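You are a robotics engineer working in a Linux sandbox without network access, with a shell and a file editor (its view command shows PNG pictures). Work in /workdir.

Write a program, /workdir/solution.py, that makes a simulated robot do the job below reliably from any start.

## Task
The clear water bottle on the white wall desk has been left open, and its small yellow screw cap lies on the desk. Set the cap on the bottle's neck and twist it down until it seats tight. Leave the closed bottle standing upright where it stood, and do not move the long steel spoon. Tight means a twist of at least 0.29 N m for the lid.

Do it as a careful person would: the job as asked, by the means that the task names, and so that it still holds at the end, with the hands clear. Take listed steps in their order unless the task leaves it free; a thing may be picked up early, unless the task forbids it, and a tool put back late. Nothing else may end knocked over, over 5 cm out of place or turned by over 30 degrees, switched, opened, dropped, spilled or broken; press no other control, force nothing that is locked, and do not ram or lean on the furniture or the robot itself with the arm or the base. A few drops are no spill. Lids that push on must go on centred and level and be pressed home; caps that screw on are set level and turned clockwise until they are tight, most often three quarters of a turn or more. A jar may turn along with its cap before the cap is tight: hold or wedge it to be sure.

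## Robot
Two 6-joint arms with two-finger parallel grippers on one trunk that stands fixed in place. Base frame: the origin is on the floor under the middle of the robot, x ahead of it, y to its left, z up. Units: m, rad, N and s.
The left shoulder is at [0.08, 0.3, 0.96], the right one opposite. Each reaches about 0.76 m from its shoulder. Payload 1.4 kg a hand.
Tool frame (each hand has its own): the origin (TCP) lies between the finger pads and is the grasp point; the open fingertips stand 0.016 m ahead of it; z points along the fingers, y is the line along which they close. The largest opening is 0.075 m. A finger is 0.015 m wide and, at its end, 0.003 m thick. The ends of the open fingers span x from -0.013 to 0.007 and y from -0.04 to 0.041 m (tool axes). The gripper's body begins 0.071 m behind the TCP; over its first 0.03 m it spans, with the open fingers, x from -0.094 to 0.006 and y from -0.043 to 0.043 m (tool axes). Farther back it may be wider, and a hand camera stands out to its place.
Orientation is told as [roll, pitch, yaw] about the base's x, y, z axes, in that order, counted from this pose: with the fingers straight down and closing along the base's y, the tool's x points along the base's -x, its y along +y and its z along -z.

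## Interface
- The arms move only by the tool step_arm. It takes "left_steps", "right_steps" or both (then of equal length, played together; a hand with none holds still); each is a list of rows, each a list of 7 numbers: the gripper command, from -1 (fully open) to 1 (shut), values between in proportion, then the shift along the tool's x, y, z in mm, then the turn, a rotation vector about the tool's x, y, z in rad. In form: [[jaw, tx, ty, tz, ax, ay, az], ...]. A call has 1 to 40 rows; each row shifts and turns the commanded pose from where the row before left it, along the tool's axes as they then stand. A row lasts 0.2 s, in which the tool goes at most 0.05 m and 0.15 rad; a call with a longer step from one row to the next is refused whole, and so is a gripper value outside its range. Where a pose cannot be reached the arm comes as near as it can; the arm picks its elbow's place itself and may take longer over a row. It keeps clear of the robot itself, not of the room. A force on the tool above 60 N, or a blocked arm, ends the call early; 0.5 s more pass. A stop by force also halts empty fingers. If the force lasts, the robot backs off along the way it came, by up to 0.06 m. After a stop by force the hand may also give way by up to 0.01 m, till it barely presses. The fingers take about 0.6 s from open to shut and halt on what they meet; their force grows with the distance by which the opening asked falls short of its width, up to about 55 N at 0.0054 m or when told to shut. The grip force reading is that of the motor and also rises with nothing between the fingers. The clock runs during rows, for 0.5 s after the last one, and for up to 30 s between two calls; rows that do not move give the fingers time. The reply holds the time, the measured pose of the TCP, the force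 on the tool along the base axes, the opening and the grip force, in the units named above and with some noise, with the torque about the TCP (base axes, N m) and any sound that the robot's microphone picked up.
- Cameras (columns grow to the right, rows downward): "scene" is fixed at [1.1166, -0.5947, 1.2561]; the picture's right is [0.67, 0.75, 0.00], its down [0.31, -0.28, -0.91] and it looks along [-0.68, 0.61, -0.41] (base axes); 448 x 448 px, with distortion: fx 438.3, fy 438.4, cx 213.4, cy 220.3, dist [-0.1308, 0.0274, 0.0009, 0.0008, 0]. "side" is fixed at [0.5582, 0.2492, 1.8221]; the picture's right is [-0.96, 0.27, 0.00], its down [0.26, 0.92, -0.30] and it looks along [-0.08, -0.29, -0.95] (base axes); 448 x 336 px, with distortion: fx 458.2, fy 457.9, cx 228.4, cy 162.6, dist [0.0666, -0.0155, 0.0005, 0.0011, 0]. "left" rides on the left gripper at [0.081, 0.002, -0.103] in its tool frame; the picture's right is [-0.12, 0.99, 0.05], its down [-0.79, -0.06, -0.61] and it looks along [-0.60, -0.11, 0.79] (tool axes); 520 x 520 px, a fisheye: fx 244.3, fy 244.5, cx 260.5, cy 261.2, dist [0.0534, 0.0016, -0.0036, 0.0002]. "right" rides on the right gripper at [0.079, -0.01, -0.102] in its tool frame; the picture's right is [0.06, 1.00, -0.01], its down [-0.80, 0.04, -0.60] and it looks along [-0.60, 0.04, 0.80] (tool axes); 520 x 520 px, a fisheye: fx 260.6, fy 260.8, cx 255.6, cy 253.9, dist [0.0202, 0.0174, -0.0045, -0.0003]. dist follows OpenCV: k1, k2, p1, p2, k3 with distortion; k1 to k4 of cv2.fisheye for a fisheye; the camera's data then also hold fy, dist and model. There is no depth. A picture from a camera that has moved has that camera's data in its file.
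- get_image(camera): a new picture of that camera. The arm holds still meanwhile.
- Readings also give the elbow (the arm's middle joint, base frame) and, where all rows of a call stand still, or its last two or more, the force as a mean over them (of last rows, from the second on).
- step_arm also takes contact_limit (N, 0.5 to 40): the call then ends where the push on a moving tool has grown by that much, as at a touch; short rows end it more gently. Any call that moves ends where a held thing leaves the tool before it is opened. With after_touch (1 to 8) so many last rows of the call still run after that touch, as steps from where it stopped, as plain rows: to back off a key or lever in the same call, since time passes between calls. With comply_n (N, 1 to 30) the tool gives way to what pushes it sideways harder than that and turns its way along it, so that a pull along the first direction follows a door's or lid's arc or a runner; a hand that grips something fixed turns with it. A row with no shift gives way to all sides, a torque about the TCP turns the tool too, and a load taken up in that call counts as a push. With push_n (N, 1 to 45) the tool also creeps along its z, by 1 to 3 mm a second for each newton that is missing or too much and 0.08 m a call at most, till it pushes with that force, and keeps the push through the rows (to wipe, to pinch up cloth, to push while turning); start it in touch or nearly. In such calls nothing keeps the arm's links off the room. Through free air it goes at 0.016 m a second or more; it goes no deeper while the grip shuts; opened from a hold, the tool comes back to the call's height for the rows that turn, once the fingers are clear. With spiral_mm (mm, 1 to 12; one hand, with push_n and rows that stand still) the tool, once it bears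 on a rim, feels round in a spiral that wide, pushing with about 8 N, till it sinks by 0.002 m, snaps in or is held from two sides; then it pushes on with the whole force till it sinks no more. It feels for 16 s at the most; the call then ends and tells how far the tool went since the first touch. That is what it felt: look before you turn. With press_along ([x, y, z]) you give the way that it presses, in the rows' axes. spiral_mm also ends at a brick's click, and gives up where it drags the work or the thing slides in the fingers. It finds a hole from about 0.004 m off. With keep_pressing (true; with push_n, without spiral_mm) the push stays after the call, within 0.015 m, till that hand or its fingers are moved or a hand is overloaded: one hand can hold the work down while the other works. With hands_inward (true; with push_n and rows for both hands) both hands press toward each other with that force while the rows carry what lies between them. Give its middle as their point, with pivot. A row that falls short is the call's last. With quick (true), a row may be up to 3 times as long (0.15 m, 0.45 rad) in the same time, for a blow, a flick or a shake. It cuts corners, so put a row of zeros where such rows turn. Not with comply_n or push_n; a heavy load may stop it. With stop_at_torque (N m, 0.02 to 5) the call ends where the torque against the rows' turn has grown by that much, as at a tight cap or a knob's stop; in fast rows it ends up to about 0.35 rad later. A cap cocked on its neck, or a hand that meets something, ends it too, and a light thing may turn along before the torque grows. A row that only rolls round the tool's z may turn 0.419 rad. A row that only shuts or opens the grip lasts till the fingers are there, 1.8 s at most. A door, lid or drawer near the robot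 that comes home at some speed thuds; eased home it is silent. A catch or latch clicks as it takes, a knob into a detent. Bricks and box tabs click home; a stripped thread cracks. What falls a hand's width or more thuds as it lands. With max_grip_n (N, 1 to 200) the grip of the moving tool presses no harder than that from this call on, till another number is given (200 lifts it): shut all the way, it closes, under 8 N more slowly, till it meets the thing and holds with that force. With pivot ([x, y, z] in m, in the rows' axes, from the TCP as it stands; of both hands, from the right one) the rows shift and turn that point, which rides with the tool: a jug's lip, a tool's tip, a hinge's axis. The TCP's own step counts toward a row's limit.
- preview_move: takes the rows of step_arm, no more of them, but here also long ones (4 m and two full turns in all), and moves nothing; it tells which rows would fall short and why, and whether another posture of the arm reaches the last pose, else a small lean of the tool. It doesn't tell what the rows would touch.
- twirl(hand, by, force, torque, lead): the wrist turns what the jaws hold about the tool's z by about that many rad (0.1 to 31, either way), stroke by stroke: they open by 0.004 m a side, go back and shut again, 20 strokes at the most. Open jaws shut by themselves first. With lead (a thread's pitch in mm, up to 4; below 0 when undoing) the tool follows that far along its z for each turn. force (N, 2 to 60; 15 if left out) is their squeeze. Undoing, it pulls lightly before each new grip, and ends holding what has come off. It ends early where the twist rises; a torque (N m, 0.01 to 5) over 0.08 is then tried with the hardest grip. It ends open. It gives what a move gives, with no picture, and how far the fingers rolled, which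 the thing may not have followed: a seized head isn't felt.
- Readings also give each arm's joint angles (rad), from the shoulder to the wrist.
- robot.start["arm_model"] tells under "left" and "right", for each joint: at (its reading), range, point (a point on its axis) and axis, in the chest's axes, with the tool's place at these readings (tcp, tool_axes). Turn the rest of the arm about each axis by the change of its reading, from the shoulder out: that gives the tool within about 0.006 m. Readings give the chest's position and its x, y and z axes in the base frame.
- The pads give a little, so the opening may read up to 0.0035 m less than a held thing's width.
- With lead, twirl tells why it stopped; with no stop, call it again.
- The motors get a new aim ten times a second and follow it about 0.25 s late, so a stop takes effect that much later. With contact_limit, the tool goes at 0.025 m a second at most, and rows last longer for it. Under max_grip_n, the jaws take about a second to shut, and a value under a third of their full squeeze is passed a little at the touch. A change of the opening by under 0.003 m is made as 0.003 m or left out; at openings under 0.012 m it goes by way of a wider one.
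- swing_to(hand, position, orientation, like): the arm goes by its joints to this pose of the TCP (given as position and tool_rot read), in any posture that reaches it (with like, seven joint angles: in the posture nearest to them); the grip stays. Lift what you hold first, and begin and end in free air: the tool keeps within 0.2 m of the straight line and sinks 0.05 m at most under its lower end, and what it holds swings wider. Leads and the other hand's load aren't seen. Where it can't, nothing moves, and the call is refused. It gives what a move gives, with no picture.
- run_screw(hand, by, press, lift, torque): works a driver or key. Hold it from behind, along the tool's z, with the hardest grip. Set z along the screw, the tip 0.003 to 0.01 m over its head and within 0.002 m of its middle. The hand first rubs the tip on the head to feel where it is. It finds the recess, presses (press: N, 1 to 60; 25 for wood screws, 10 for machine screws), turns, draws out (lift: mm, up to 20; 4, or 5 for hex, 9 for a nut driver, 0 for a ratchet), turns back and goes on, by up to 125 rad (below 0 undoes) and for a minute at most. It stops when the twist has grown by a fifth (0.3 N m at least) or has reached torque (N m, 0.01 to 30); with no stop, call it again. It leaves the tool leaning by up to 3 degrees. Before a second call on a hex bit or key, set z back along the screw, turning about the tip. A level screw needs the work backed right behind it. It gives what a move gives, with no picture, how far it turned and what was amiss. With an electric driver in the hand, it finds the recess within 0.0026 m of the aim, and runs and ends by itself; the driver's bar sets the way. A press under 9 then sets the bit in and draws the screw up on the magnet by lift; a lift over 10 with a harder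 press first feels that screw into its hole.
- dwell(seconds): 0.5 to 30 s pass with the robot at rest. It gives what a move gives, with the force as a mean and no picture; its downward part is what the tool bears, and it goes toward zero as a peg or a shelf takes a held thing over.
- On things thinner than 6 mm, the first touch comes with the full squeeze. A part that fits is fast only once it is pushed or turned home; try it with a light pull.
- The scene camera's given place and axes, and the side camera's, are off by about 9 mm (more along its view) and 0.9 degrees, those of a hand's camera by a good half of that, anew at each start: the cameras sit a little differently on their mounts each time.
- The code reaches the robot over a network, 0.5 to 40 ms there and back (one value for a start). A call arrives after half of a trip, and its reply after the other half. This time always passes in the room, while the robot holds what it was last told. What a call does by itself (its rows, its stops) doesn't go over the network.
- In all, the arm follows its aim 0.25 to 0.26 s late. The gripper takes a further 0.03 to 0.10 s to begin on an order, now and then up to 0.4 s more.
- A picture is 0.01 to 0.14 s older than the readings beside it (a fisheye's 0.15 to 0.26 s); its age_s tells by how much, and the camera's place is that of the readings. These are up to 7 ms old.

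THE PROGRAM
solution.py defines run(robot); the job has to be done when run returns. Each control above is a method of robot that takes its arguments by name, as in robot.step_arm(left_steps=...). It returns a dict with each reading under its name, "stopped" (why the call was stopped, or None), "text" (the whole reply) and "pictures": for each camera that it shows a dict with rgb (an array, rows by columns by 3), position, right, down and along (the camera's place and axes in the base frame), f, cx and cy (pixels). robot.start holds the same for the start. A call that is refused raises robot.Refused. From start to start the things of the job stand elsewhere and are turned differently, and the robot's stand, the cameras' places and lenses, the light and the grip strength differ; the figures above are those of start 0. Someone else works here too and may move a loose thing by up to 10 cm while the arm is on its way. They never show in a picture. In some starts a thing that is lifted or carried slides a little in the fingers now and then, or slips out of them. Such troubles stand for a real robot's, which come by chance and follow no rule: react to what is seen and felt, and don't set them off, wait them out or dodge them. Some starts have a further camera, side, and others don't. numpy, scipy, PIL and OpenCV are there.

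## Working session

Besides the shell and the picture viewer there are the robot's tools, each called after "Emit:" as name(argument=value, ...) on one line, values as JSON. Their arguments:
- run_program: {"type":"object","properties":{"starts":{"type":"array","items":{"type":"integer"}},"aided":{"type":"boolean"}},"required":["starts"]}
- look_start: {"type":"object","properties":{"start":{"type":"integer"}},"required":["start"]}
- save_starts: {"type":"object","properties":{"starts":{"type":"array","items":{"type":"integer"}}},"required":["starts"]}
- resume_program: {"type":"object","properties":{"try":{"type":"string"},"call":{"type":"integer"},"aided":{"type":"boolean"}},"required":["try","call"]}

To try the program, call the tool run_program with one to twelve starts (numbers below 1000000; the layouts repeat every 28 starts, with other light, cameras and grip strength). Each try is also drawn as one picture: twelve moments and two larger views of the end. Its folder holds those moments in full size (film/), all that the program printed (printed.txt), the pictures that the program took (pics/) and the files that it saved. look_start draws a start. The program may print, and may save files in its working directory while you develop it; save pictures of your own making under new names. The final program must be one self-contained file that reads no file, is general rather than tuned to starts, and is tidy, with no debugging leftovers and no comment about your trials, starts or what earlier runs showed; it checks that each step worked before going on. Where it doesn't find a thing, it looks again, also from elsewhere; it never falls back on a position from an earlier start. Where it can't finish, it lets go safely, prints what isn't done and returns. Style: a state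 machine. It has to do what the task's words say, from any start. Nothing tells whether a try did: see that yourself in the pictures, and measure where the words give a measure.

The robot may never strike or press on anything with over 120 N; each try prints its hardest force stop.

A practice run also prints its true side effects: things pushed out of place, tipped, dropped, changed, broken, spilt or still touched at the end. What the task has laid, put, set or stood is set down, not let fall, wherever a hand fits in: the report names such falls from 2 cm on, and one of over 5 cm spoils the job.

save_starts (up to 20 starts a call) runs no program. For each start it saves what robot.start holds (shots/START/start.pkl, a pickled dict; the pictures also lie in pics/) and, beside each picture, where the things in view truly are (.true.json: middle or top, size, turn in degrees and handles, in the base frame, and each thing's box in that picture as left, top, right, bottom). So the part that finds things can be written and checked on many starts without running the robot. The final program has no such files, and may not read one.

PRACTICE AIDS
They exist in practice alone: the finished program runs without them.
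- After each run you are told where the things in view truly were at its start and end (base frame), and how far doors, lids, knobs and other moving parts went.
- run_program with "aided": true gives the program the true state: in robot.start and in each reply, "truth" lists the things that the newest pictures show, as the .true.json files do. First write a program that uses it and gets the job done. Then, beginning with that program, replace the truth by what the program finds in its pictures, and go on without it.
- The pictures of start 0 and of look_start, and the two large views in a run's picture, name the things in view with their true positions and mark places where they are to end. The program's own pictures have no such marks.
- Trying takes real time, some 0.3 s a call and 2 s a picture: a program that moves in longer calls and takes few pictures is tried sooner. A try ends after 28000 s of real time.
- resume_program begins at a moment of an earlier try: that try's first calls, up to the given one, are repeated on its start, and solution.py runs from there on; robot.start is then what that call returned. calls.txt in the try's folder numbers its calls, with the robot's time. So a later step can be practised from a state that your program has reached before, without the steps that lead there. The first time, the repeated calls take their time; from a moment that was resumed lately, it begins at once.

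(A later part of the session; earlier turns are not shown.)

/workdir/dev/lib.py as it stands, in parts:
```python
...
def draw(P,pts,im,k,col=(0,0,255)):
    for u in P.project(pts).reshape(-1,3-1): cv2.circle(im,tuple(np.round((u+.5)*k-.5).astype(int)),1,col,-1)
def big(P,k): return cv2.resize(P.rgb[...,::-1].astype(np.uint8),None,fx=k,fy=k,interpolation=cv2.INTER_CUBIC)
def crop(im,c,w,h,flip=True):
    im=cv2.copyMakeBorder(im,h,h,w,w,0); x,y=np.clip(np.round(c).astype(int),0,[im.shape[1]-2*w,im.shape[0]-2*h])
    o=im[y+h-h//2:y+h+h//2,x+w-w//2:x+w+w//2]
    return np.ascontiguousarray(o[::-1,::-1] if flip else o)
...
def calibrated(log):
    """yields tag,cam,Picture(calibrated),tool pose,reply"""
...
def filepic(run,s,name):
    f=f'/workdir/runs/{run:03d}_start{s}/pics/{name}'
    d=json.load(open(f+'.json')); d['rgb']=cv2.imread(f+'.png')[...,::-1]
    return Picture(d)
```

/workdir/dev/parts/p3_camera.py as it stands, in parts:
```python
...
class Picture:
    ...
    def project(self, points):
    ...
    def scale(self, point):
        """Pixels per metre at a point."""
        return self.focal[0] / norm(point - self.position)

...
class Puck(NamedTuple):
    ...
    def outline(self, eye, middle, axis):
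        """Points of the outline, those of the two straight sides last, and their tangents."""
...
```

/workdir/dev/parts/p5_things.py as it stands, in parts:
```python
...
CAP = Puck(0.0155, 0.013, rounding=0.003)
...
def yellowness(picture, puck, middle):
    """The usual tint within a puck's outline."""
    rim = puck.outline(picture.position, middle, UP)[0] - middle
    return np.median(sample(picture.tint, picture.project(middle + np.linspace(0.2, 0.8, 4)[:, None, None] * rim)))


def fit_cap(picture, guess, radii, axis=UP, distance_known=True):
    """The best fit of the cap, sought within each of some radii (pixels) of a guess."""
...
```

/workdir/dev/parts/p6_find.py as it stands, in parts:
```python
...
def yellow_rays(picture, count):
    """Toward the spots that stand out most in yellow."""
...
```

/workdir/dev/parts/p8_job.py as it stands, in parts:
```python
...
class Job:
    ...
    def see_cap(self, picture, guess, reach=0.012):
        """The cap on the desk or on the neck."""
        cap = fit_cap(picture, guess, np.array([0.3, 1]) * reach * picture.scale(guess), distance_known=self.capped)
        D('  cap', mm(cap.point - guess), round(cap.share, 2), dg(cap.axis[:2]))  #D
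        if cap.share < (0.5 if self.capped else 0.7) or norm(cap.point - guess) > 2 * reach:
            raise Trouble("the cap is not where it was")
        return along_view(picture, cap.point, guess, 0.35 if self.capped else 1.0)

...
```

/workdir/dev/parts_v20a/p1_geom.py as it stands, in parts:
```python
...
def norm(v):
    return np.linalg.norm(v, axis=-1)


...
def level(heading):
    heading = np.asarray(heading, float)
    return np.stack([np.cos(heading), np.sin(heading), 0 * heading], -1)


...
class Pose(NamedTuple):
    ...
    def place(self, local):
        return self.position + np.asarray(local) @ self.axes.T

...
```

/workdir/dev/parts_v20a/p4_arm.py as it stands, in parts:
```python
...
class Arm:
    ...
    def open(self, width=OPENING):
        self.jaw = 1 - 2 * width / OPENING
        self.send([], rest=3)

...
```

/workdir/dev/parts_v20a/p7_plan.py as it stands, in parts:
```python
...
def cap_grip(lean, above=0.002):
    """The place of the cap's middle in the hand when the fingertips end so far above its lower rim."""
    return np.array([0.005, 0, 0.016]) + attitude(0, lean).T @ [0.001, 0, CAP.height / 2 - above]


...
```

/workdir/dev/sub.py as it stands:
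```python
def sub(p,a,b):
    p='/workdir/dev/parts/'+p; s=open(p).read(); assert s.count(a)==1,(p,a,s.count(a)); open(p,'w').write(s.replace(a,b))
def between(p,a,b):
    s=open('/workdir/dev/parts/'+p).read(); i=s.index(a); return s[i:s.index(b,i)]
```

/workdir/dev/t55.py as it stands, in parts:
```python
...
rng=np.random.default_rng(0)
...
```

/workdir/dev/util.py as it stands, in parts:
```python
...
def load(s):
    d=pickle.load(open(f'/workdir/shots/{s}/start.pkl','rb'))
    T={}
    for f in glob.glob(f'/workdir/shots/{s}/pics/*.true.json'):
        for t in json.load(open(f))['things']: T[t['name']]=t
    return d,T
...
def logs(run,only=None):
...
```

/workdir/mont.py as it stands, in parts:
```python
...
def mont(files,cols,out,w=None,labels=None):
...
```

Emit:
run_program(starts=[542679,971864,101,1423,545531,168569], aided=true)

```text
start 542679: the program ran to its end; ended at 338 s after 275 calls; force stops 0; side effects: none; picture: runs/035_start542679/film.png
truly, at the start (base frame, m): water bottle middle [0.462, 0.267, 0.838], turned 13.0 degrees; long spoon middle [0.763, -0.031, 0.734], turned 35.0 degrees; lid middle [0.622, 0.111, 0.738], turned -45.0 degrees
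truly, at the end (base frame, m): water bottle middle [0.463, 0.266, 0.838], turned 12.0 degrees; long spoon middle [0.763, -0.031, 0.734], turned 35.0 degrees; lid middle [0.463, 0.266, 0.942], turned 29.0 degrees
truly, parts that move: hamper lid turns from 0 (shut) to 60 (open) degrees: -0 at the start, -0 to -0 on the way, -0 at the end; cardboard box left flap turns from -90 (shut) to 60 (open) degrees: 13.1 at the start, 13.1 to 13.1 on the way, 13.1 at the end
Done: the cap was turned by 274 degrees, until the twist read 0.67 N m, and the bottle stands where it stood.

start 971864: the program ran to its end; ended at 439 s after 310 calls; force stops 0; side effects: none; picture: runs/035_start971864/film.png
truly, at the start (base frame, m): water bottle middle [0.49, 0.156, 0.839], turned 65.0 degrees; long spoon middle [0.783, -0.051, 0.735], turned 35.0 degrees; lid middle [0.643, 0.091, 0.739], turned -45.0 degrees
truly, at the end (base frame, m): water bottle middle [0.489, 0.156, 0.839], turned 58.0 degrees; long spoon middle [0.783, -0.051, 0.735], turned 35.0 degrees; lid middle [0.489, 0.156, 0.943], turned -9.0 degrees
truly, parts that move: cardboard box left flap turns from -90 (shut) to 60 (open) degrees: 39.9 at the start, 39.9 to 39.9 on the way, 39.9 at the end; hamper lid turns from 0 (shut) to 60 (open) degrees: -0 at the start, -0 to -0 on the way, -0 at the end
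Trouble: the left arm was stopped: stopped in row 7 (left hand): the held thing left the tool; the commanded pose is now the measured one
Done: the cap was turned by 272 degrees, until the twist read 0.75 N m, and the bottle stands where it stood.

start 101: the program ran to its end; ended at 280 s after 222 calls; force stops 0; side effects: none; picture: runs/035_start101/film.png
truly, at the start (base frame, m): water bottle middle [0.478, 0.3, 0.849], turned -83.0 degrees; long spoon middle [0.71, -0.03, 0.745], turned 40.0 degrees; lid middle [0.559, 0.1, 0.749], turned -40.0 degrees
truly, at the end (base frame, m): water bottle middle [0.482, 0.3, 0.849], turned -83.0 degrees; long spoon middle [0.71, -0.03, 0.745], turned 40.0 degrees; lid middle [0.482, 0.3, 0.953], turned 36.0 degrees
truly, parts that move: hamper lid turns from 0 (shut) to 60 (open) degrees: -0 at the start, -0 to -0 on the way, -0 at the end; cardboard box left flap turns from -90 (shut) to 60 (open) degrees: 59.6 at the start, 59.6 to 59.6 on the way, 59.6 at the end
Done: the cap was turned by 281 degrees, until the twist read 0.67 N m, and the bottle stands where it stood.

start 1423: the program ran to its end; ended at 432 s after 320 calls; force stops 0; side effects: none; picture: runs/035_start1423/film.png
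truly, at the start (base frame, m): water bottle middle [0.733, 0.126, 0.847], turned 29.0 degrees; long spoon middle [0.796, -0.081, 0.743], turned 33.0 degrees; lid middle [0.662, 0.067, 0.747], turned -47.0 degrees
truly, at the end (base frame, m): water bottle middle [0.736, 0.125, 0.847], turned 28.0 degrees; long spoon middle [0.796, -0.081, 0.743], turned 33.0 degrees; lid middle [0.736, 0.125, 0.951], turned -4.0 degrees
truly, parts that move: cardboard box left flap turns from -90 (shut) to 60 (open) degrees: 58.8 at the start, 58.8 to 58.8 on the way, 58.8 at the end; hamper lid turns from 0 (shut) to 60 (open) degrees: -0 at the start, -0 to -0 on the way, -0 at the end
Done: the cap was turned by 272 degrees, until the twist read 0.85 N m, and the bottle stands where it stood.

start 545531: the program ran to its end; ended at 390 s after 299 calls; force stops 0; side effects: none; picture: runs/035_start545531/film.png
truly, at the start (base frame, m): water bottle middle [0.579, 0.096, 0.844], turned -77.0 degrees; long spoon middle [0.766, -0.108, 0.74], turned 30.0 degrees; lid middle [0.638, 0.046, 0.744], turned -50.0 degrees
truly, at the end (base frame, m): water bottle middle [0.583, 0.095, 0.844], turned -75.0 degrees; long spoon middle [0.766, -0.108, 0.74], turned 30.0 degrees; lid middle [0.583, 0.095, 0.948], turned -2.0 degrees
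truly, parts that move: cardboard box left flap turns from -90 (shut) to 60 (open) degrees: 20.4 at the start, 20.4 to 20.4 on the way, 20.4 at the end; hamper lid turns from 0 (shut) to 60 (open) degrees: -0 at the start, -0 to -0 on the way, -0 at the end
Done: the cap was turned by 274 degrees, until the twist read 0.77 N m, and the bottle stands where it stood.

start 168569: the program ran to its end; ended at 398 s after 289 calls; force stops 0; side effects: none; picture: runs/035_start168569/film.png
truly, at the start (base frame, m): water bottle middle [0.65, 0.102, 0.842], turned 87.0 degrees; long spoon middle [0.699, -0.117, 0.737], turned 30.0 degrees; lid middle [0.572, 0.037, 0.742], turned -50.0 degrees; earthenware pot middle [0.816, -0.197, 0.773], turned 1.0 degrees
truly, at the end (base frame, m): water bottle middle [0.659, 0.102, 0.842], turned 86.0 degrees; long spoon middle [0.699, -0.117, 0.737], turned 30.0 degrees; lid middle [0.659, 0.102, 0.945], turned -15.0 degrees
truly, parts that move: cardboard box left flap turns from -90 (shut) to 60 (open) degrees: 50.8 at the start, 50.8 to 50.8 on the way, 50.8 at the end; hamper lid turns from 0 (shut) to 60 (open) degrees: -0 at the start, -0 to -0 on the way, -0 at the end
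Done: the cap was turned by 275 degrees, until the twist read 0.68 N m, and the bottle stands where it stood.
```

```bash
cd /workdir/dev; cat > t79.py <<'E'
import os; os.environ['OMP_NUM_THREADS']=os.environ['OPENBLAS_NUM_THREADS']='1'
from lib import *
from multiprocessing import Pool
cv2.setNumThreads(1)
J=sorted((int(d.split('/')[-1][:3]),int(d.split('_start')[1])) for d in glob.glob('/workdir/runs/0*_start*') if os.path.exists(d+'/part0000.pkl') and d.split('/')[-1][1:3] in ('16','17','18','28','34','35'))
def one(j):
    run,s=j; R=[]; rng=np.random.default_rng(s)
    L=[(P,T) for tag,c,P,T,rep in calibrated(logs(run,s)[s]) if tag=='pick_cap'][:4]
    if len(L)<4: return R
    g=L[3][1].place(cap_grip(np.arccos(-L[3][1].axes[2,2])))
    for k,(P,T) in enumerate(L):
        reach=0.012 if k else 0.025
        f=fit_cap(P,g,np.array([0.3,1])*0.02*P.scale(g),distance_known=False)
        def pic(f):
            im=big(P,2); draw(P,CAP.outline(P.position,f.point,f.axis)[0][::2],im,2); return crop(im,P.project(f.point)*2,210,210)
        R.append((0,f.share,yellowness(P,CAP,f.point),s,pic(f) if f.share<0.9 else None))
        for _ in range(3):
            h=g+rng.uniform(0.02,0.1)*level(rng.uniform(0,6.28)); w=fit_cap(P,h,np.array([0.3,1])*reach*P.scale(h),distance_known=False)
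            if norm(w.point-f.point)>0.008 and norm(w.point-h)<2*reach: R.append((1,w.share,yellowness(P,CAP,w.point),s,pic(w) if w.share>0.45 else None))
    return R
if __name__=='__main__':
    R=sum(Pool(2).map(one,J),[]); A=sorted((r for r in R if r[0]==0),key=lambda r:r[1]); B=sorted((r for r in R if r[0]==1),key=lambda r:-r[1])
    print(len(A),[round(float(r[1]),2) for r in A[:8]],'yellow',np.percentile([r[2] for r in A],[0,2,50]).round(),len(B),[(round(float(r[1]),2),round(r[2])) for r in B[:14]])
    X_=[r for r in A[:6]+B[:12] if r[4] is not None]; mont([r[4] for r in X_],6,'/workdir/m1.png',labels=[f'{r[3]} {r[1]:.2f}' for r in X_])
E
time python t79.py
```

```text
212 [0.73, 0.81, 0.84, 0.86, 0.86, 0.88, 0.88, 0.89] yellow [ 75.  82. 114.] 289 [(0.84, 117), (0.84, 116), (0.82, 121), (0.79, 123), (0.78, 123), (0.73, 16), (0.7, 92), (0.7, 11), (0.67, 78), (0.66, 116), (0.66, 89), (0.66, 25), (0.64, 86), (0.64, 122)]
real	0m43.778s
user	1m15.669s
sys	0m5.655s
```

View /workdir/m1.png

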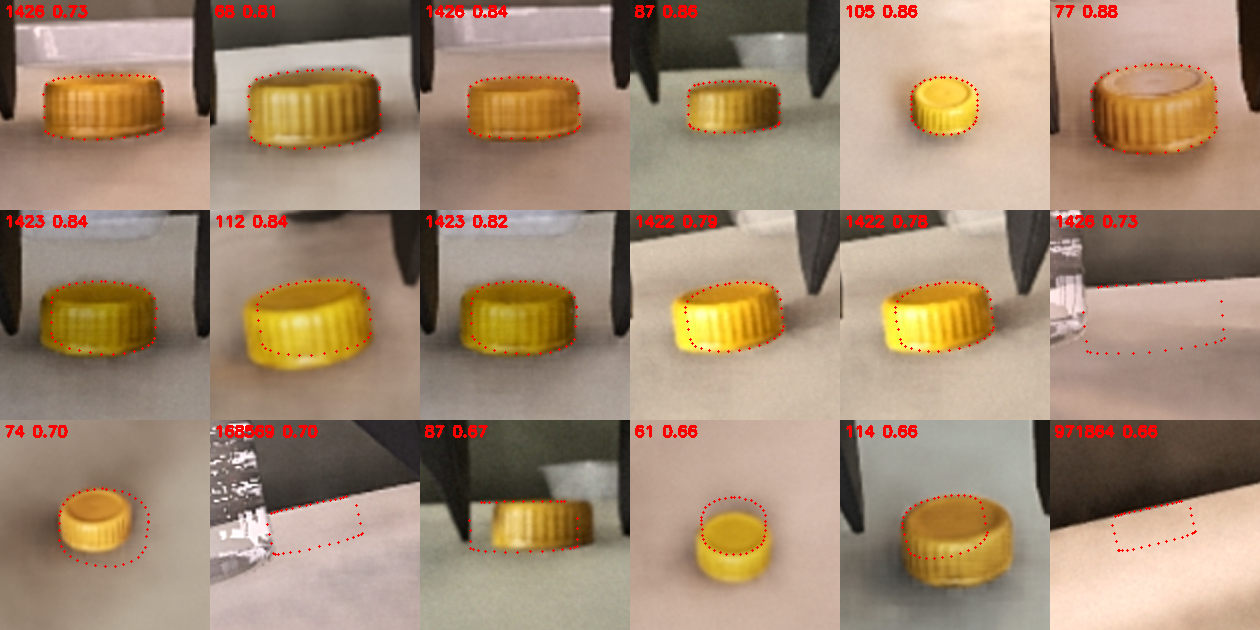

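```bash
cd /workdir/dev; python - <<'E'
from sub import *
sub('p8_job.py',"(0.5 if self.capped else 0.7)","(0.5 if self.capped else 0.65)")
E
./build.sh final; cd ..; awk 'length>120{print FILENAME": "FNR}' solution.py; grep -n "#D\|truth\|Spy\| D(\|open(\"" solution.py; python -m pyflakes solution.py 2>/dev/null; cp solution.py dev/final_v20.py; rm -rf dev/parts_v20a; cp -r dev/parts dev/parts_v20
```

```text
1456 ../solution.py
```

Emit:
run_program(starts=[311703,417453,394702,148335,2040,776361,412437,345447,619220,553244,916332,603552])

```text
start 311703: the program ran to its end; ended at 379 s after 285 calls; force stops 0; side effects: none; picture: runs/036_start311703/film.png
truly, at the start (base frame, m): water bottle middle [0.579, 0.096, 0.844], turned -77.0 degrees; long spoon middle [0.766, -0.108, 0.74], turned 30.0 degrees; lid middle [0.638, 0.046, 0.744], turned -50.0 degrees
truly, at the end (base frame, m): water bottle middle [0.585, 0.103, 0.844], turned -78.0 degrees; long spoon middle [0.766, -0.108, 0.74], turned 30.0 degrees; lid middle [0.585, 0.103, 0.948], turned -18.0 degrees
truly, parts that move: cardboard box left flap turns from -90 (shut) to 60 (open) degrees: 20.4 at the start, 20.4 to 20.4 on the way, 20.4 at the end; hamper lid turns from 0 (shut) to 60 (open) degrees: -0 at the start, -0 to -0 on the way, -0 at the end
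Done: the cap was turned by 277 degrees, until the twist read 0.76 N m, and the bottle stands where it stood.

start 417453: the program ran to its end; ended at 559 s after 365 calls; force stops 0; side effects: none; picture: runs/036_start417453/film.png
truly, at the start (base frame, m): water bottle middle [0.715, 0.107, 0.839], turned 70.0 degrees; long spoon middle [0.762, -0.136, 0.734], turned 28.0 degrees; lid middle [0.64, 0.021, 0.739], turned -52.0 degrees
truly, at the end (base frame, m): water bottle middle [0.711, 0.106, 0.839], turned 68.0 degrees; long spoon middle [0.762, -0.136, 0.734], turned 28.0 degrees; lid middle [0.711, 0.106, 0.942], turned 17.0 degrees
truly, parts that move: cardboard box left flap turns from -90 (shut) to 60 (open) degrees: 11.4 at the start, 11.4 to 11.4 on the way, 11.4 at the end; hamper lid turns from 0 (shut) to 60 (open) degrees: -0 at the start, -0 to -0 on the way, -0 at the end
Trouble: the left arm was stopped: stopped in row 6 (left hand): the held thing left the tool; the commanded pose is now the measured one
Trouble: the left arm was stopped: stopped in row 8 (left hand): the held thing left the tool; the commanded pose is now the measured one
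Done: the cap was turned by 269 degrees, until the twist read 0.69 N m, and the bottle stands where it stood.

start 394702: the program ran to its end; ended at 447 s after 310 calls; force stops 0; side effects: none; picture: runs/036_start394702/film.png
truly, at the start (base frame, m): water bottle middle [0.612, 0.228, 0.855], turned 11.0 degrees; long spoon middle [0.758, -0.08, 0.75], turned 33.0 degrees; lid middle [0.623, 0.067, 0.755], turned -47.0 degrees
truly, at the end (base frame, m): water bottle middle [0.612, 0.226, 0.855], turned 4.0 degrees; long spoon middle [0.758, -0.08, 0.75], turned 33.0 degrees; lid middle [0.612, 0.226, 0.958], turned -6.0 degrees
truly, parts that move: cardboard box left flap turns from -90 (shut) to 60 (open) degrees: 13.1 at the start, 13.1 to 13.1 on the way, 13.1 at the end; hamper lid turns from 0 (shut) to 60 (open) degrees: -0 at the start, -0 to -0 on the way, -0 at the end
Trouble: the left arm was stopped: stopped in row 7 (left hand): the held thing left the tool; the commanded pose is now the measured one
Done: the cap was turned by 280 degrees, until the twist read 0.65 N m, and the bottle stands where it stood.

start 148335: the program ran to its end; ended at 367 s after 281 calls; force stops 0; side effects: none; picture: runs/036_start148335/film.png
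truly, at the start (base frame, m): water bottle middle [0.509, 0.021, 0.844], turned 135.0 degrees; long spoon middle [0.711, -0.161, 0.739], turned 28.0 degrees; lid middle [0.589, -0.003, 0.744], turned -52.0 degrees; earthenware pot middle [0.817, -0.3, 0.775], turned -64.0 degrees
truly, at the end (base frame, m): water bottle middle [0.506, 0.023, 0.844], turned 135.0 degrees; long spoon middle [0.711, -0.161, 0.739], turned 28.0 degrees; lid middle [0.506, 0.023, 0.947], turned 14.0 degrees
truly, parts that move: cardboard box left flap turns from -90 (shut) to 60 (open) degrees: 29.6 at the start, 29.6 to 29.6 on the way, 29.6 at the end; hamper lid turns from 0 (shut) to 60 (open) degrees: -0 at the start, -0 to -0 on the way, -0 at the end
Done: the cap was turned by 276 degrees, until the twist read 0.64 N m, and the bottle stands where it stood.

start 2040: the program ran to its end; ended at 265 s after 207 calls; force stops 0; side effects: none; picture: runs/036_start2040/film.png
truly, at the start (base frame, m): water bottle middle [0.488, -0.135, 0.848], turned -40.0 degrees; long spoon middle [0.487, -0.551, 0.743], turned -9.0 degrees; lid middle [0.483, -0.351, 0.748], turned -89.0 degrees; earthenware pot middle [0.51, -0.69, 0.779], turned -117.0 degrees; clear tub middle [0.715, -0.571, 0.759], turned -76.0 degrees
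truly, at the end (base frame, m): water bottle middle [0.489, -0.134, 0.848], turned -41.0 degrees; long spoon middle [0.487, -0.551, 0.743], turned -9.0 degrees; lid middle [0.489, -0.134, 0.951], turned 52.0 degrees
truly, parts that move: cardboard box left flap turns from -90 (shut) to 60 (open) degrees: 10.1 at the start, 10.1 to 10.1 on the way, 10.1 at the end; hamper lid turns from 0 (shut) to 60 (open) degrees: -0 at the start, -0 to -0 on the way, -0 at the end
Done: the cap was turned by 272 degrees, until the twist read 0.63 N m, and the bottle stands where it stood.

start 776361: the program ran to its end; ended at 379 s after 293 calls; force stops 0; side effects: none; picture: runs/036_start776361/film.png
truly, at the start (base frame, m): water bottle middle [0.505, 0.233, 0.851], turned 64.0 degrees; long spoon middle [0.733, 0.01, 0.747], turned 40.0 degrees; lid middle [0.581, 0.14, 0.751], turned -40.0 degrees
truly, at the end (base frame, m): water bottle middle [0.506, 0.236, 0.851], turned 65.0 degrees; long spoon middle [0.733, 0.01, 0.747], turned 40.0 degrees; lid middle [0.506, 0.236, 0.955], turned 33.0 degrees
truly, parts that move: cardboard box left flap turns from -90 (shut) to 60 (open) degrees: 25.3 at the start, 25.3 to 25.3 on the way, 25.3 at the end; hamper lid turns from 0 (shut) to 60 (open) degrees: -0 at the start, -0 to -0 on the way, -0 at the end
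Done: the cap was turned by 262 degrees, until the twist read 0.73 N m, and the bottle stands where it stood.

start 412437: the program ran to its end; ended at 429 s after 300 calls; force stops 0; side effects: none; picture: runs/036_start412437/film.png
truly, at the start (base frame, m): water bottle middle [0.571, 0.208, 0.854], turned 101.0 degrees; long spoon middle [0.795, -0.043, 0.75], turned 35.0 degrees; lid middle [0.656, 0.101, 0.754], turned -45.0 degrees
truly, at the end (base frame, m): water bottle middle [0.571, 0.213, 0.854], turned 97.0 degrees; long spoon middle [0.795, -0.043, 0.75], turned 35.0 degrees; lid middle [0.571, 0.213, 0.958], turned -2.0 degrees
truly, parts that move: cardboard box left flap turns from -90 (shut) to 60 (open) degrees: 36.8 at the start, 36.8 to 36.8 on the way, 36.8 at the end; hamper lid turns from 0 (shut) to 60 (open) degrees: -0 at the start, -0 to -0 on the way, -0 at the end
Trouble: the left arm was stopped: stopped in row 6 (left hand): the held thing left the tool; the commanded pose is now the measured one
Done: the cap was turned by 279 degrees, until the twist read 0.68 N m, and the bottle stands where it stood.

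start 345447: the program ran to its end; ended at 278 s after 218 calls; force stops 0; side effects: none; picture: runs/036_start345447/film.png
truly, at the start (base frame, m): water bottle middle [0.462, 0.267, 0.838], turned 13.0 degrees; long spoon middle [0.763, -0.031, 0.734], turned 35.0 degrees; lid middle [0.622, 0.111, 0.738], turned -45.0 degrees
truly, at the end (base frame, m): water bottle middle [0.463, 0.261, 0.838], turned 12.0 degrees; long spoon middle [0.763, -0.031, 0.734], turned 35.0 degrees; lid middle [0.463, 0.261, 0.942], turned 29.0 degrees
truly, parts that move: cardboard box left flap turns from -90 (shut) to 60 (open) degrees: 13.1 at the start, 13.1 to 13.1 on the way, 13.1 at the end; hamper lid turns from 0 (shut) to 60 (open) degrees: -0 at the start, -0 to -0 on the way, -0 at the end
Done: the cap was turned by 274 degrees, until the twist read 0.73 N m, and the bottle stands where it stood.

start 619220: the program ran to its end; ended at 279 s after 218 calls; force stops 0; side effects: none; picture: runs/036_start619220/film.png
truly, at the start (base frame, m): water bottle middle [0.511, 0.193, 0.843], turned 108.0 degrees; long spoon middle [0.779, -0.141, 0.739], turned 29.0 degrees; lid middle [0.656, 0.016, 0.743], turned -51.0 degrees
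truly, at the end (base frame, m): water bottle middle [0.511, 0.189, 0.843], turned 108.0 degrees; long spoon middle [0.779, -0.141, 0.739], turned 29.0 degrees; lid middle [0.511, 0.189, 0.947], turned 25.0 degrees
truly, parts that move: cardboard box left flap turns from -90 (shut) to 60 (open) degrees: 34.9 at the start, 34.9 to 34.9 on the way, 34.9 at the end; hamper lid turns from 0 (shut) to 60 (open) degrees: -0 at the start, -0 to -0 on the way, -0 at the end
Done: the cap was turned by 275 degrees, until the twist read 0.67 N m, and the bottle stands where it stood.

start 553244: the program ran to its end; ended at 361 s after 282 calls; force stops 0; side effects: none; picture: runs/036_start553244/film.png
truly, at the start (base frame, m): water bottle middle [0.568, 0.261, 0.853], turned 100.0 degrees; long spoon middle [0.736, -0.099, 0.748], turned 32.0 degrees; lid middle [0.604, 0.051, 0.753], turned -48.0 degrees
truly, at the end (base frame, m): water bottle middle [0.569, 0.259, 0.853], turned 96.0 degrees; long spoon middle [0.736, -0.099, 0.748], turned 32.0 degrees; lid middle [0.569, 0.259, 0.956], turned 23.0 degrees
truly, parts that move: cardboard box left flap turns from -90 (shut) to 60 (open) degrees: 28.7 at the start, 28.7 to 28.7 on the way, 28.7 at the end; hamper lid turns from 0 (shut) to 60 (open) degrees: -0 at the start, -0 to -0 on the way, -0 at the end
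Done: the cap was turned by 278 degrees, until the twist read 0.74 N m, and the bottle stands where it stood.

start 916332: the program ran to its end; ended at 354 s after 266 calls; force stops 0; side effects: none; picture: runs/036_start916332/film.png
truly, at the start (base frame, m): water bottle middle [0.478, 0.316, 0.841], turned -68.0 degrees; long spoon middle [0.792, 0.018, 0.737], turned 39.0 degrees
truly, at the end (base frame, m): water bottle middle [0.481, 0.32, 0.841], turned -70.0 degrees; long spoon middle [0.792, 0.018, 0.737], turned 39.0 degrees; lid middle [0.481, 0.32, 0.945], turned 31.0 degrees
truly, parts that move: cardboard box left flap turns from -90 (shut) to 60 (open) degrees: 50.7 at the start, 50.7 to 50.7 on the way, 50.7 at the end; hamper lid turns from 0 (shut) to 60 (open) degrees: -0 at the start, -0 to -0 on the way, -0 at the end
Done: the cap was turned by 275 degrees, until the twist read 0.72 N m, and the bottle stands where it stood.

start 603552: the program ran to its end; ended at 381 s after 297 calls; force stops 0; side effects: none; picture: runs/036_start603552/film.png
truly, at the start (base frame, m): water bottle middle [0.49, 0.156, 0.839], turned 65.0 degrees; long spoon middle [0.783, -0.051, 0.735], turned 35.0 degrees; lid middle [0.643, 0.091, 0.739], turned -45.0 degrees
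truly, at the end (base frame, m): water bottle middle [0.481, 0.159, 0.839], turned 62.0 degrees; long spoon middle [0.783, -0.051, 0.735], turned 35.0 degrees; lid middle [0.481, 0.159, 0.943], turned -22.0 degrees
truly, parts that move: cardboard box left flap turns from -90 (shut) to 60 (open) degrees: 39.9 at the start, 39.9 to 39.9 on the way, 39.9 at the end; hamper lid turns from 0 (shut) to 60 (open) degrees: -0 at the start, -0 to -0 on the way, -0 at the end
Done: the cap was turned by 274 degrees, until the twist read 0.75 N m, and the bottle stands where it stood.
```

Emit:
run_program(starts=[905291,567605,321565,317006,969088,574778,184837,814327,806987,12588,155038,678842])

```text
start 905291: the program ran to its end; ended at 441 s after 324 calls; force stops 0; side effects: none; picture: runs/037_start905291/film.png
truly, at the start (base frame, m): water bottle middle [0.733, 0.126, 0.847], turned 29.0 degrees; long spoon middle [0.796, -0.081, 0.743], turned 33.0 degrees; lid middle [0.662, 0.067, 0.747], turned -47.0 degrees
truly, at the end (base frame, m): water bottle middle [0.731, 0.124, 0.847], turned 29.0 degrees; long spoon middle [0.796, -0.081, 0.743], turned 33.0 degrees; lid middle [0.731, 0.124, 0.951], turned -4.0 degrees
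truly, parts that move: cardboard box left flap turns from -90 (shut) to 60 (open) degrees: 58.8 at the start, 58.8 to 58.8 on the way, 58.8 at the end; hamper lid turns from 0 (shut) to 60 (open) degrees: -0 at the start, -0 to -0 on the way, -0 at the end
Done: the cap was turned by 274 degrees, until the twist read 0.65 N m, and the bottle stands where it stood.

start 567605: the program ran to its end; ended at 280 s after 215 calls; force stops 0; side effects: none; picture: runs/037_start567605/film.png
truly, at the start (base frame, m): water bottle middle [0.478, 0.3, 0.849], turned -83.0 degrees; long spoon middle [0.71, -0.03, 0.745], turned 40.0 degrees; lid middle [0.559, 0.1, 0.749], turned -40.0 degrees
truly, at the end (base frame, m): water bottle middle [0.48, 0.298, 0.849], turned -83.0 degrees; long spoon middle [0.71, -0.03, 0.745], turned 40.0 degrees; lid middle [0.48, 0.298, 0.953], turned 37.0 degrees
truly, parts that move: hamper lid turns from 0 (shut) to 60 (open) degrees: -0 at the start, -0 to -0 on the way, -0 at the end; cardboard box left flap turns from -90 (shut) to 60 (open) degrees: 59.6 at the start, 59.6 to 59.6 on the way, 59.6 at the end
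Done: the cap was turned by 283 degrees, until the twist read 0.69 N m, and the bottle stands where it stood.

start 321565: the program ran to its end; ended at 510 s after 364 calls; force stops 0; side effects: none; picture: runs/037_start321565/film.png
truly, at the start (base frame, m): water bottle middle [0.607, 0.134, 0.84], turned -72.0 degrees; long spoon middle [0.686, -0.064, 0.735], turned 36.0 degrees; lid middle [0.544, 0.076, 0.74], turned -44.0 degrees
truly, at the end (base frame, m): water bottle middle [0.61, 0.136, 0.84], turned -71.0 degrees; long spoon middle [0.686, -0.064, 0.735], turned 36.0 degrees; lid middle [0.61, 0.136, 0.943], turned 2.0 degrees
truly, parts that move: cardboard box left flap turns from -90 (shut) to 60 (open) degrees: 47.6 at the start, 47.6 to 47.6 on the way, 47.6 at the end; hamper lid turns from 0 (shut) to 60 (open) degrees: -0 at the start, -0 to -0 on the way, -0 at the end
Trouble: the left arm was stopped: stopped in row 8 (left hand): the held thing left the tool; the commanded pose is now the measured one
Done: the cap was turned by 273 degrees, until the twist read 0.73 N m, and the bottle stands where it stood.

start 317006: the program ran to its end; ended at 385 s after 298 calls; force stops 0; side effects: none; picture: runs/037_start317006/film.png
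truly, at the start (base frame, m): water bottle middle [0.503, 0.151, 0.847], turned -139.0 degrees; long spoon middle [0.737, -0.094, 0.742], turned 33.0 degrees; lid middle [0.603, 0.053, 0.747], turned -47.0 degrees
truly, at the end (base frame, m): water bottle middle [0.505, 0.153, 0.847], turned -140.0 degrees; long spoon middle [0.737, -0.094, 0.742], turned 33.0 degrees; lid middle [0.505, 0.153, 0.95], turned 16.0 degrees
truly, parts that move: cardboard box left flap turns from -90 (shut) to 60 (open) degrees: 26 at the start, 26 to 26 on the way, 26 at the end; hamper lid turns from 0 (shut) to 60 (open) degrees: -0 at the start, -0 to -0 on the way, -0 at the end
Done: the cap was turned by 278 degrees, until the twist read 0.78 N m, and the bottle stands where it stood.

start 969088: the program ran to its end; ended at 370 s after 281 calls; force stops 0; side effects: none; picture: runs/037_start969088/film.png
truly, at the start (base frame, m): water bottle middle [0.584, 0.259, 0.846], turned -156.0 degrees; long spoon middle [0.769, 0.021, 0.742], turned 40.0 degrees; lid middle [0.616, 0.149, 0.746], turned -40.0 degrees
truly, at the end (base frame, m): water bottle middle [0.579, 0.262, 0.846], turned -156.0 degrees; long spoon middle [0.769, 0.021, 0.742], turned 40.0 degrees; lid middle [0.579, 0.262, 0.95], turned 31.0 degrees
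truly, parts that move: cardboard box left flap turns from -90 (shut) to 60 (open) degrees: 15 at the start, 15 to 15 on the way, 15 at the end; hamper lid turns from 0 (shut) to 60 (open) degrees: -0 at the start, -0 to -0 on the way, -0 at the end
Done: the cap was turned by 275 degrees, until the twist read 0.64 N m, and the bottle stands where it stood.

start 574778: the program ran to its end; ended at 288 s after 227 calls; force stops 0; side effects: none; picture: runs/037_start574778/film.png
truly, at the start (base frame, m): water bottle middle [0.525, 0.261, 0.843], turned 29.0 degrees; long spoon middle [0.736, 0.015, 0.739], turned 42.0 degrees; lid middle [0.581, 0.14, 0.743], turned -38.0 degrees
truly, at the end (base frame, m): water bottle middle [0.53, 0.257, 0.843], turned 28.0 degrees; long spoon middle [0.736, 0.015, 0.739], turned 42.0 degrees; lid middle [0.53, 0.257, 0.947], turned -18.0 degrees
truly, parts that move: cardboard box left flap turns from -90 (shut) to 60 (open) degrees: 26.8 at the start, 26.8 to 26.8 on the way, 26.8 at the end; hamper lid turns from 0 (shut) to 60 (open) degrees: -0 at the start, -0 to -0 on the way, -0 at the end
Done: the cap was turned by 278 degrees, until the twist read 0.75 N m, and the bottle stands where it stood.

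start 184837: the program ran to its end; ended at 389 s after 286 calls; force stops 0; side effects: none; picture: runs/037_start184837/film.png
truly, at the start (base frame, m): water bottle middle [0.65, 0.102, 0.842], turned 87.0 degrees; long spoon middle [0.699, -0.117, 0.737], turned 30.0 degrees; lid middle [0.572, 0.037, 0.742], turned -50.0 degrees
truly, at the end (base frame, m): water bottle middle [0.656, 0.1, 0.842], turned 85.0 degrees; long spoon middle [0.699, -0.117, 0.737], turned 30.0 degrees; lid middle [0.656, 0.1, 0.945], turned -28.0 degrees
truly, parts that move: cardboard box left flap turns from -90 (shut) to 60 (open) degrees: 50.8 at the start, 50.8 to 50.8 on the way, 50.8 at the end; hamper lid turns from 0 (shut) to 60 (open) degrees: -0 at the start, -0 to -0 on the way, -0 at the end
Done: the cap was turned by 273 degrees, until the twist read 0.67 N m, and the bottle stands where it stood.

start 814327: the program ran to its end; ended at 285 s after 226 calls; force stops 0; side effects: none; picture: runs/037_start814327/film.png
truly, at the start (base frame, m): water bottle middle [0.553, 0.21, 0.84], turned -153.0 degrees; long spoon middle [0.742, -0.057, 0.735], turned 34.0 degrees; lid middle [0.603, 0.087, 0.74], turned -46.0 degrees
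truly, at the end (base frame, m): water bottle middle [0.554, 0.209, 0.84], turned -154.0 degrees; long spoon middle [0.742, -0.057, 0.735], turned 34.0 degrees; lid middle [0.554, 0.209, 0.943], turned -23.0 degrees
truly, parts that move: cardboard box left flap turns from -90 (shut) to 60 (open) degrees: 33.6 at the start, 33.6 to 33.6 on the way, 33.6 at the end; hamper lid turns from 0 (shut) to 60 (open) degrees: -0 at the start, -0 to -0 on the way, -0 at the end
Done: the cap was turned by 267 degrees, until the twist read 0.66 N m, and the bottle stands where it stood.

start 806987: the program ran to its end; ended at 442 s after 311 calls; force stops 0; side effects: none; picture: runs/037_start806987/film.png
truly, at the start (base frame, m): water bottle middle [0.456, 0.11, 0.853], turned -51.0 degrees; long spoon middle [0.69, -0.082, 0.749], turned 36.0 degrees; lid middle [0.548, 0.058, 0.753], turned -44.0 degrees
truly, at the end (base frame, m): water bottle middle [0.456, 0.113, 0.853], turned -52.0 degrees; long spoon middle [0.69, -0.082, 0.749], turned 36.0 degrees; lid middle [0.456, 0.113, 0.957], turned 0.0 degrees
truly, parts that move: cardboard box left flap turns from -90 (shut) to 60 (open) degrees: 51.6 at the start, 51.6 to 51.6 on the way, 51.6 at the end; hamper lid turns from 0 (shut) to 60 (open) degrees: -0 at the start, -0 to -0 on the way, -0 at the end
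Trouble: the bottle is not where it was
Done: the cap was turned by 274 degrees, until the twist read 0.68 N m, and the bottle stands where it stood.

start 12588: the program ran to its end; ended at 395 s after 300 calls; force stops 0; side effects: none; picture: runs/037_start12588/film.png
truly, at the start (base frame, m): water bottle middle [0.546, 0.188, 0.855], turned 7.0 degrees; long spoon middle [0.74, -0.06, 0.751], turned 34.0 degrees; lid middle [0.601, 0.084, 0.755], turned -46.0 degrees
truly, at the end (base frame, m): water bottle middle [0.547, 0.189, 0.855], turned 1.0 degrees; long spoon middle [0.74, -0.06, 0.751], turned 34.0 degrees; lid middle [0.547, 0.189, 0.959], turned -30.0 degrees
truly, parts that move: cardboard box left flap turns from -90 (shut) to 60 (open) degrees: 50.9 at the start, 50.9 to 50.9 on the way, 50.9 at the end; hamper lid turns from 0 (shut) to 60 (open) degrees: -0 at the start, -0 to -0 on the way, -0 at the end
Done: the cap was turned by 274 degrees, until the twist read 0.74 N m, and the bottle stands where it stood.

start 155038: the program ran to its end; ended at 302 s after 236 calls; force stops 0; side effects: none; picture: runs/037_start155038/film.png
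truly, at the start (base frame, m): water bottle middle [0.525, 0.261, 0.841], turned -39.0 degrees; long spoon middle [0.771, -0.002, 0.737], turned 38.0 degrees; lid middle [0.623, 0.132, 0.741], turned -42.0 degrees
truly, at the end (base frame, m): water bottle middle [0.525, 0.258, 0.841], turned -40.0 degrees; long spoon middle [0.771, -0.002, 0.737], turned 38.0 degrees; lid middle [0.525, 0.258, 0.945], turned 26.0 degrees
truly, parts that move: cardboard box left flap turns from -90 (shut) to 60 (open) degrees: 35.6 at the start, 35.6 to 35.6 on the way, 35.6 at the end; hamper lid turns from 0 (shut) to 60 (open) degrees: -0 at the start, -0 to -0 on the way, -0 at the end
Done: the cap was turned by 273 degrees, until the twist read 0.69 N m, and the bottle stands where it stood.

start 678842: the program ran to its end; ended at 378 s after 280 calls; force stops 0; side effects: none; picture: runs/037_start678842/film.png
truly, at the start (base frame, m): water bottle middle [0.643, 0.192, 0.843], turned 120.0 degrees; long spoon middle [0.791, -0.087, 0.739], turned 32.0 degrees; lid middle [0.659, 0.063, 0.743], turned -48.0 degrees
truly, at the end (base frame, m): water bottle middle [0.65, 0.189, 0.843], turned 118.0 degrees; long spoon middle [0.791, -0.087, 0.739], turned 32.0 degrees; lid middle [0.65, 0.189, 0.947], turned 20.0 degrees
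truly, parts that move: cardboard box left flap turns from -90 (shut) to 60 (open) degrees: 42.1 at the start, 42.1 to 42.1 on the way, 42.1 at the end; hamper lid turns from 0 (shut) to 60 (open) degrees: -0 at the start, -0 to -0 on the way, -0 at the end
Done: the cap was turned by 274 degrees, until the twist read 0.69 N m, and the bottle stands where it stood.
```

```bash
cd /workdir; cd dev; cat > t80.py <<'E'
from lib import *
d='/workdir/runs/037_start806987'
fs=sorted((f.split('/')[-1][:-5] for f in glob.glob(d+'/pics/*.json')),key=lambda f:int(f.split('_')[0]))
for f in fs[4:60]:
    j=json.load(open(f'{d}/pics/{f}.json')); print(f,np.round(j['position'],2),end='; ')
E
python t80.py
```

```text
005_left [0.25 0.32 1.11]; 008_right [ 0.25 -0.32  1.11]; 011_left [0.24 0.12 1.13]; 014_left [0.29 0.47 1.12]; 017_left [0.29 0.2  1.11]; 019_left [0.3  0.19 1.07]; 022_left [0.32 0.18 1.03]; 024_left [0.33 0.17 1.01]; 026_left [0.34 0.17 1.  ]; 030_left [0.34 0.17 1.  ]; 035_left [0.34 0.17 1.01]; 038_left [0.34 0.18 1.01]; 040_left [0.33 0.2  1.01]; 042_left [0.32 0.21 1.01]; 045_left [0.31 0.23 1.01]; 054_left [0.25 0.24 1.1 ]; 057_left [0.37 0.04 0.89]; 061_left [0.4  0.04 0.84]; 063_left [0.41 0.04 0.82]; 065_left [0.42 0.05 0.81]; 070_left [0.38 0.04 0.89]; 073_left [0.31 0.26 1.09]; 076_right [ 0.27 -0.03  0.98]; 078_left [0.33 0.25 1.04]; 079_right [ 0.27 -0.03  0.98]; 080_left [0.33 0.25 1.04]; 081_right [ 0.27 -0.03  0.98]; 085_left [0.33 0.25 1.03]; 086_right [ 0.27 -0.03  0.98]; 088_left [0.34 0.24 1.02]; 089_right [ 0.27 -0.03  0.98]; 096_left [0.33 0.25 1.03]; 097_right [ 0.27 -0.03  0.98]; 107_left [0.23 0.34 1.11]; 110_right [ 0.24 -0.33  1.11]; 113_left [0.22 0.14 1.13]; 116_left [0.27 0.48 1.12]; 119_left [0.22 0.22 1.1 ]; 121_left [0.3  0.27 1.08];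 125_right [ 0.26 -0.02  0.99]; 127_left [0.32 0.25 1.04]; 128_right [ 0.26 -0.02  0.99]; 129_left [0.32 0.25 1.04]; 130_right [ 0.26 -0.02  0.99]; 138_left [0.32 0.25 1.03]; 139_right [ 0.26 -0.02  0.99]; 141_left [0.32 0.25 1.02]; 142_right [ 0.26 -0.02  0.99]; 144_right [0.28 0.   0.82]; 146_right [0.3  0.04 0.82]; 148_right [0.32 0.07 0.81]; 151_right [0.34 0.09 0.8 ]; 168_left [0.29 0.19 1.01]; 198_left [0.29 0.19 1.02]; 227_left [0.29 0.19 1.02]; 257_left [0.29 0.19 1.02]; 
```

```bash
cd /workdir/dev; cat > t80.py <<'E'
from lib import *
ims=[];lab=[]
for f in ('085_left','088_left','096_left','141_left','086_right','089_right','097_right','142_right'):
    P=filepic(37,806987,f); u=P.project(P.position+yellow_rays(P,1)[0]); k=2.2 if 'left' in f else 5
    ims.append(crop(big(P,k),u*k,320,320)); lab.append(f)
mont(ims,4,'/workdir/m1.png',labels=lab)
E
python t80.py; sed -n 84,108p ../runs/037_start806987/calls.txt | tr '\n' ';'
```

```text
84 154.7 s step_arm;85 155.8 s step_arm;86 158.9 s step_arm;87 158.9 s get_image;88 168.0 s step_arm;89 168.0 s get_image;90 176.9 s step_arm;91 176.9 s get_image;92 187.6 s step_arm;93 187.6 s get_image;94 197.7 s step_arm;95 197.7 s get_image;96 201.8 s step_arm;97 201.8 s get_image;98 210.8 s step_arm;99 211.6 s step_arm;100 211.6 s get_image;101 214.1 s step_arm;102 214.1 s get_image;103 214.2 s get_image;104 214.3 s get_image;105 214.3 s get_image;106 215.9 s step_arm;107 217.5 s step_arm;108 219.0 s step_arm;
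```

View /workdir/m1.png

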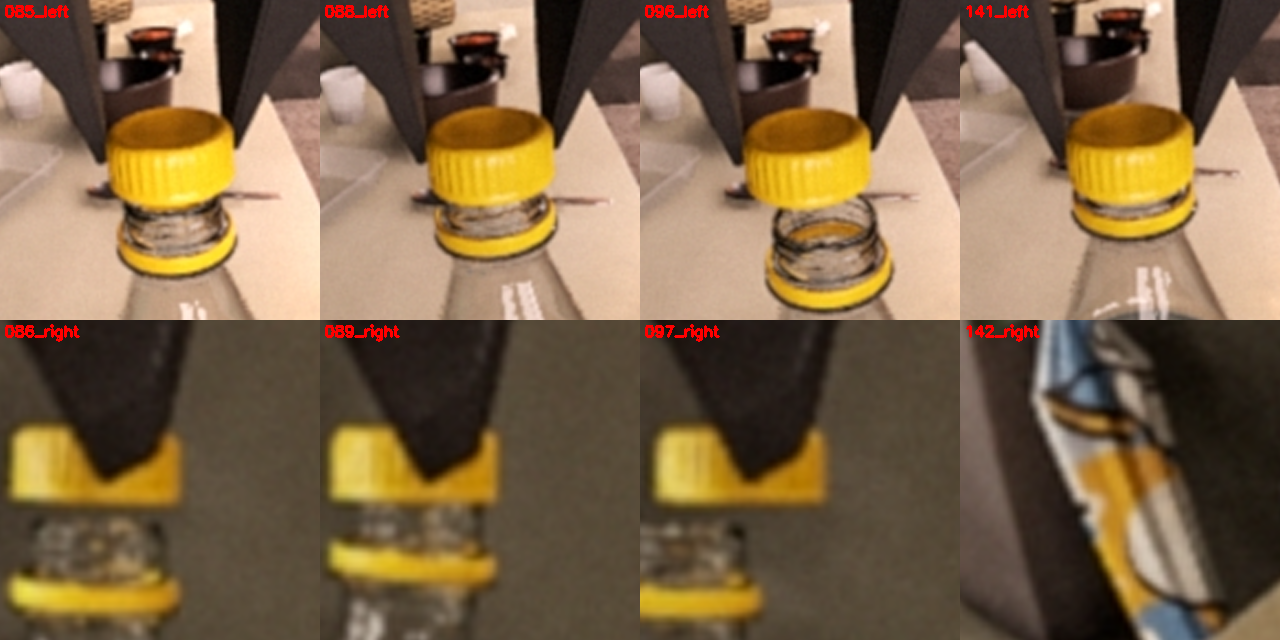

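```bash
cd /workdir; python - <<'E'
import glob,random
used={int(d.split('_start')[1].split('_')[0]) for d in glob.glob('runs/0*_start*')}
random.seed(2020); L=list(range(28))*2; random.shuffle(L); out=[]
for l in L[:48]:
    while True:
        n=random.randrange(3600,35700)*28+l
        if n not in used: out.append(n); break
for i in range(0,48,12): print(out[i:i+12])
E
```

```text
[622980, 859820, 905510, 370824, 936722, 372608, 874042, 218353, 766409, 488869, 455371, 670485]
[807060, 849132, 858088, 367028, 249432, 753846, 513051, 876067, 421237, 677093, 191992, 182378]
[938057, 316300, 622963, 320729, 609271, 992291, 597869, 835131, 560296, 927142, 684343, 142148]
[560345, 190555, 228386, 153901, 986483, 424670, 324021, 908458, 614470, 520302, 882138, 747735]
```

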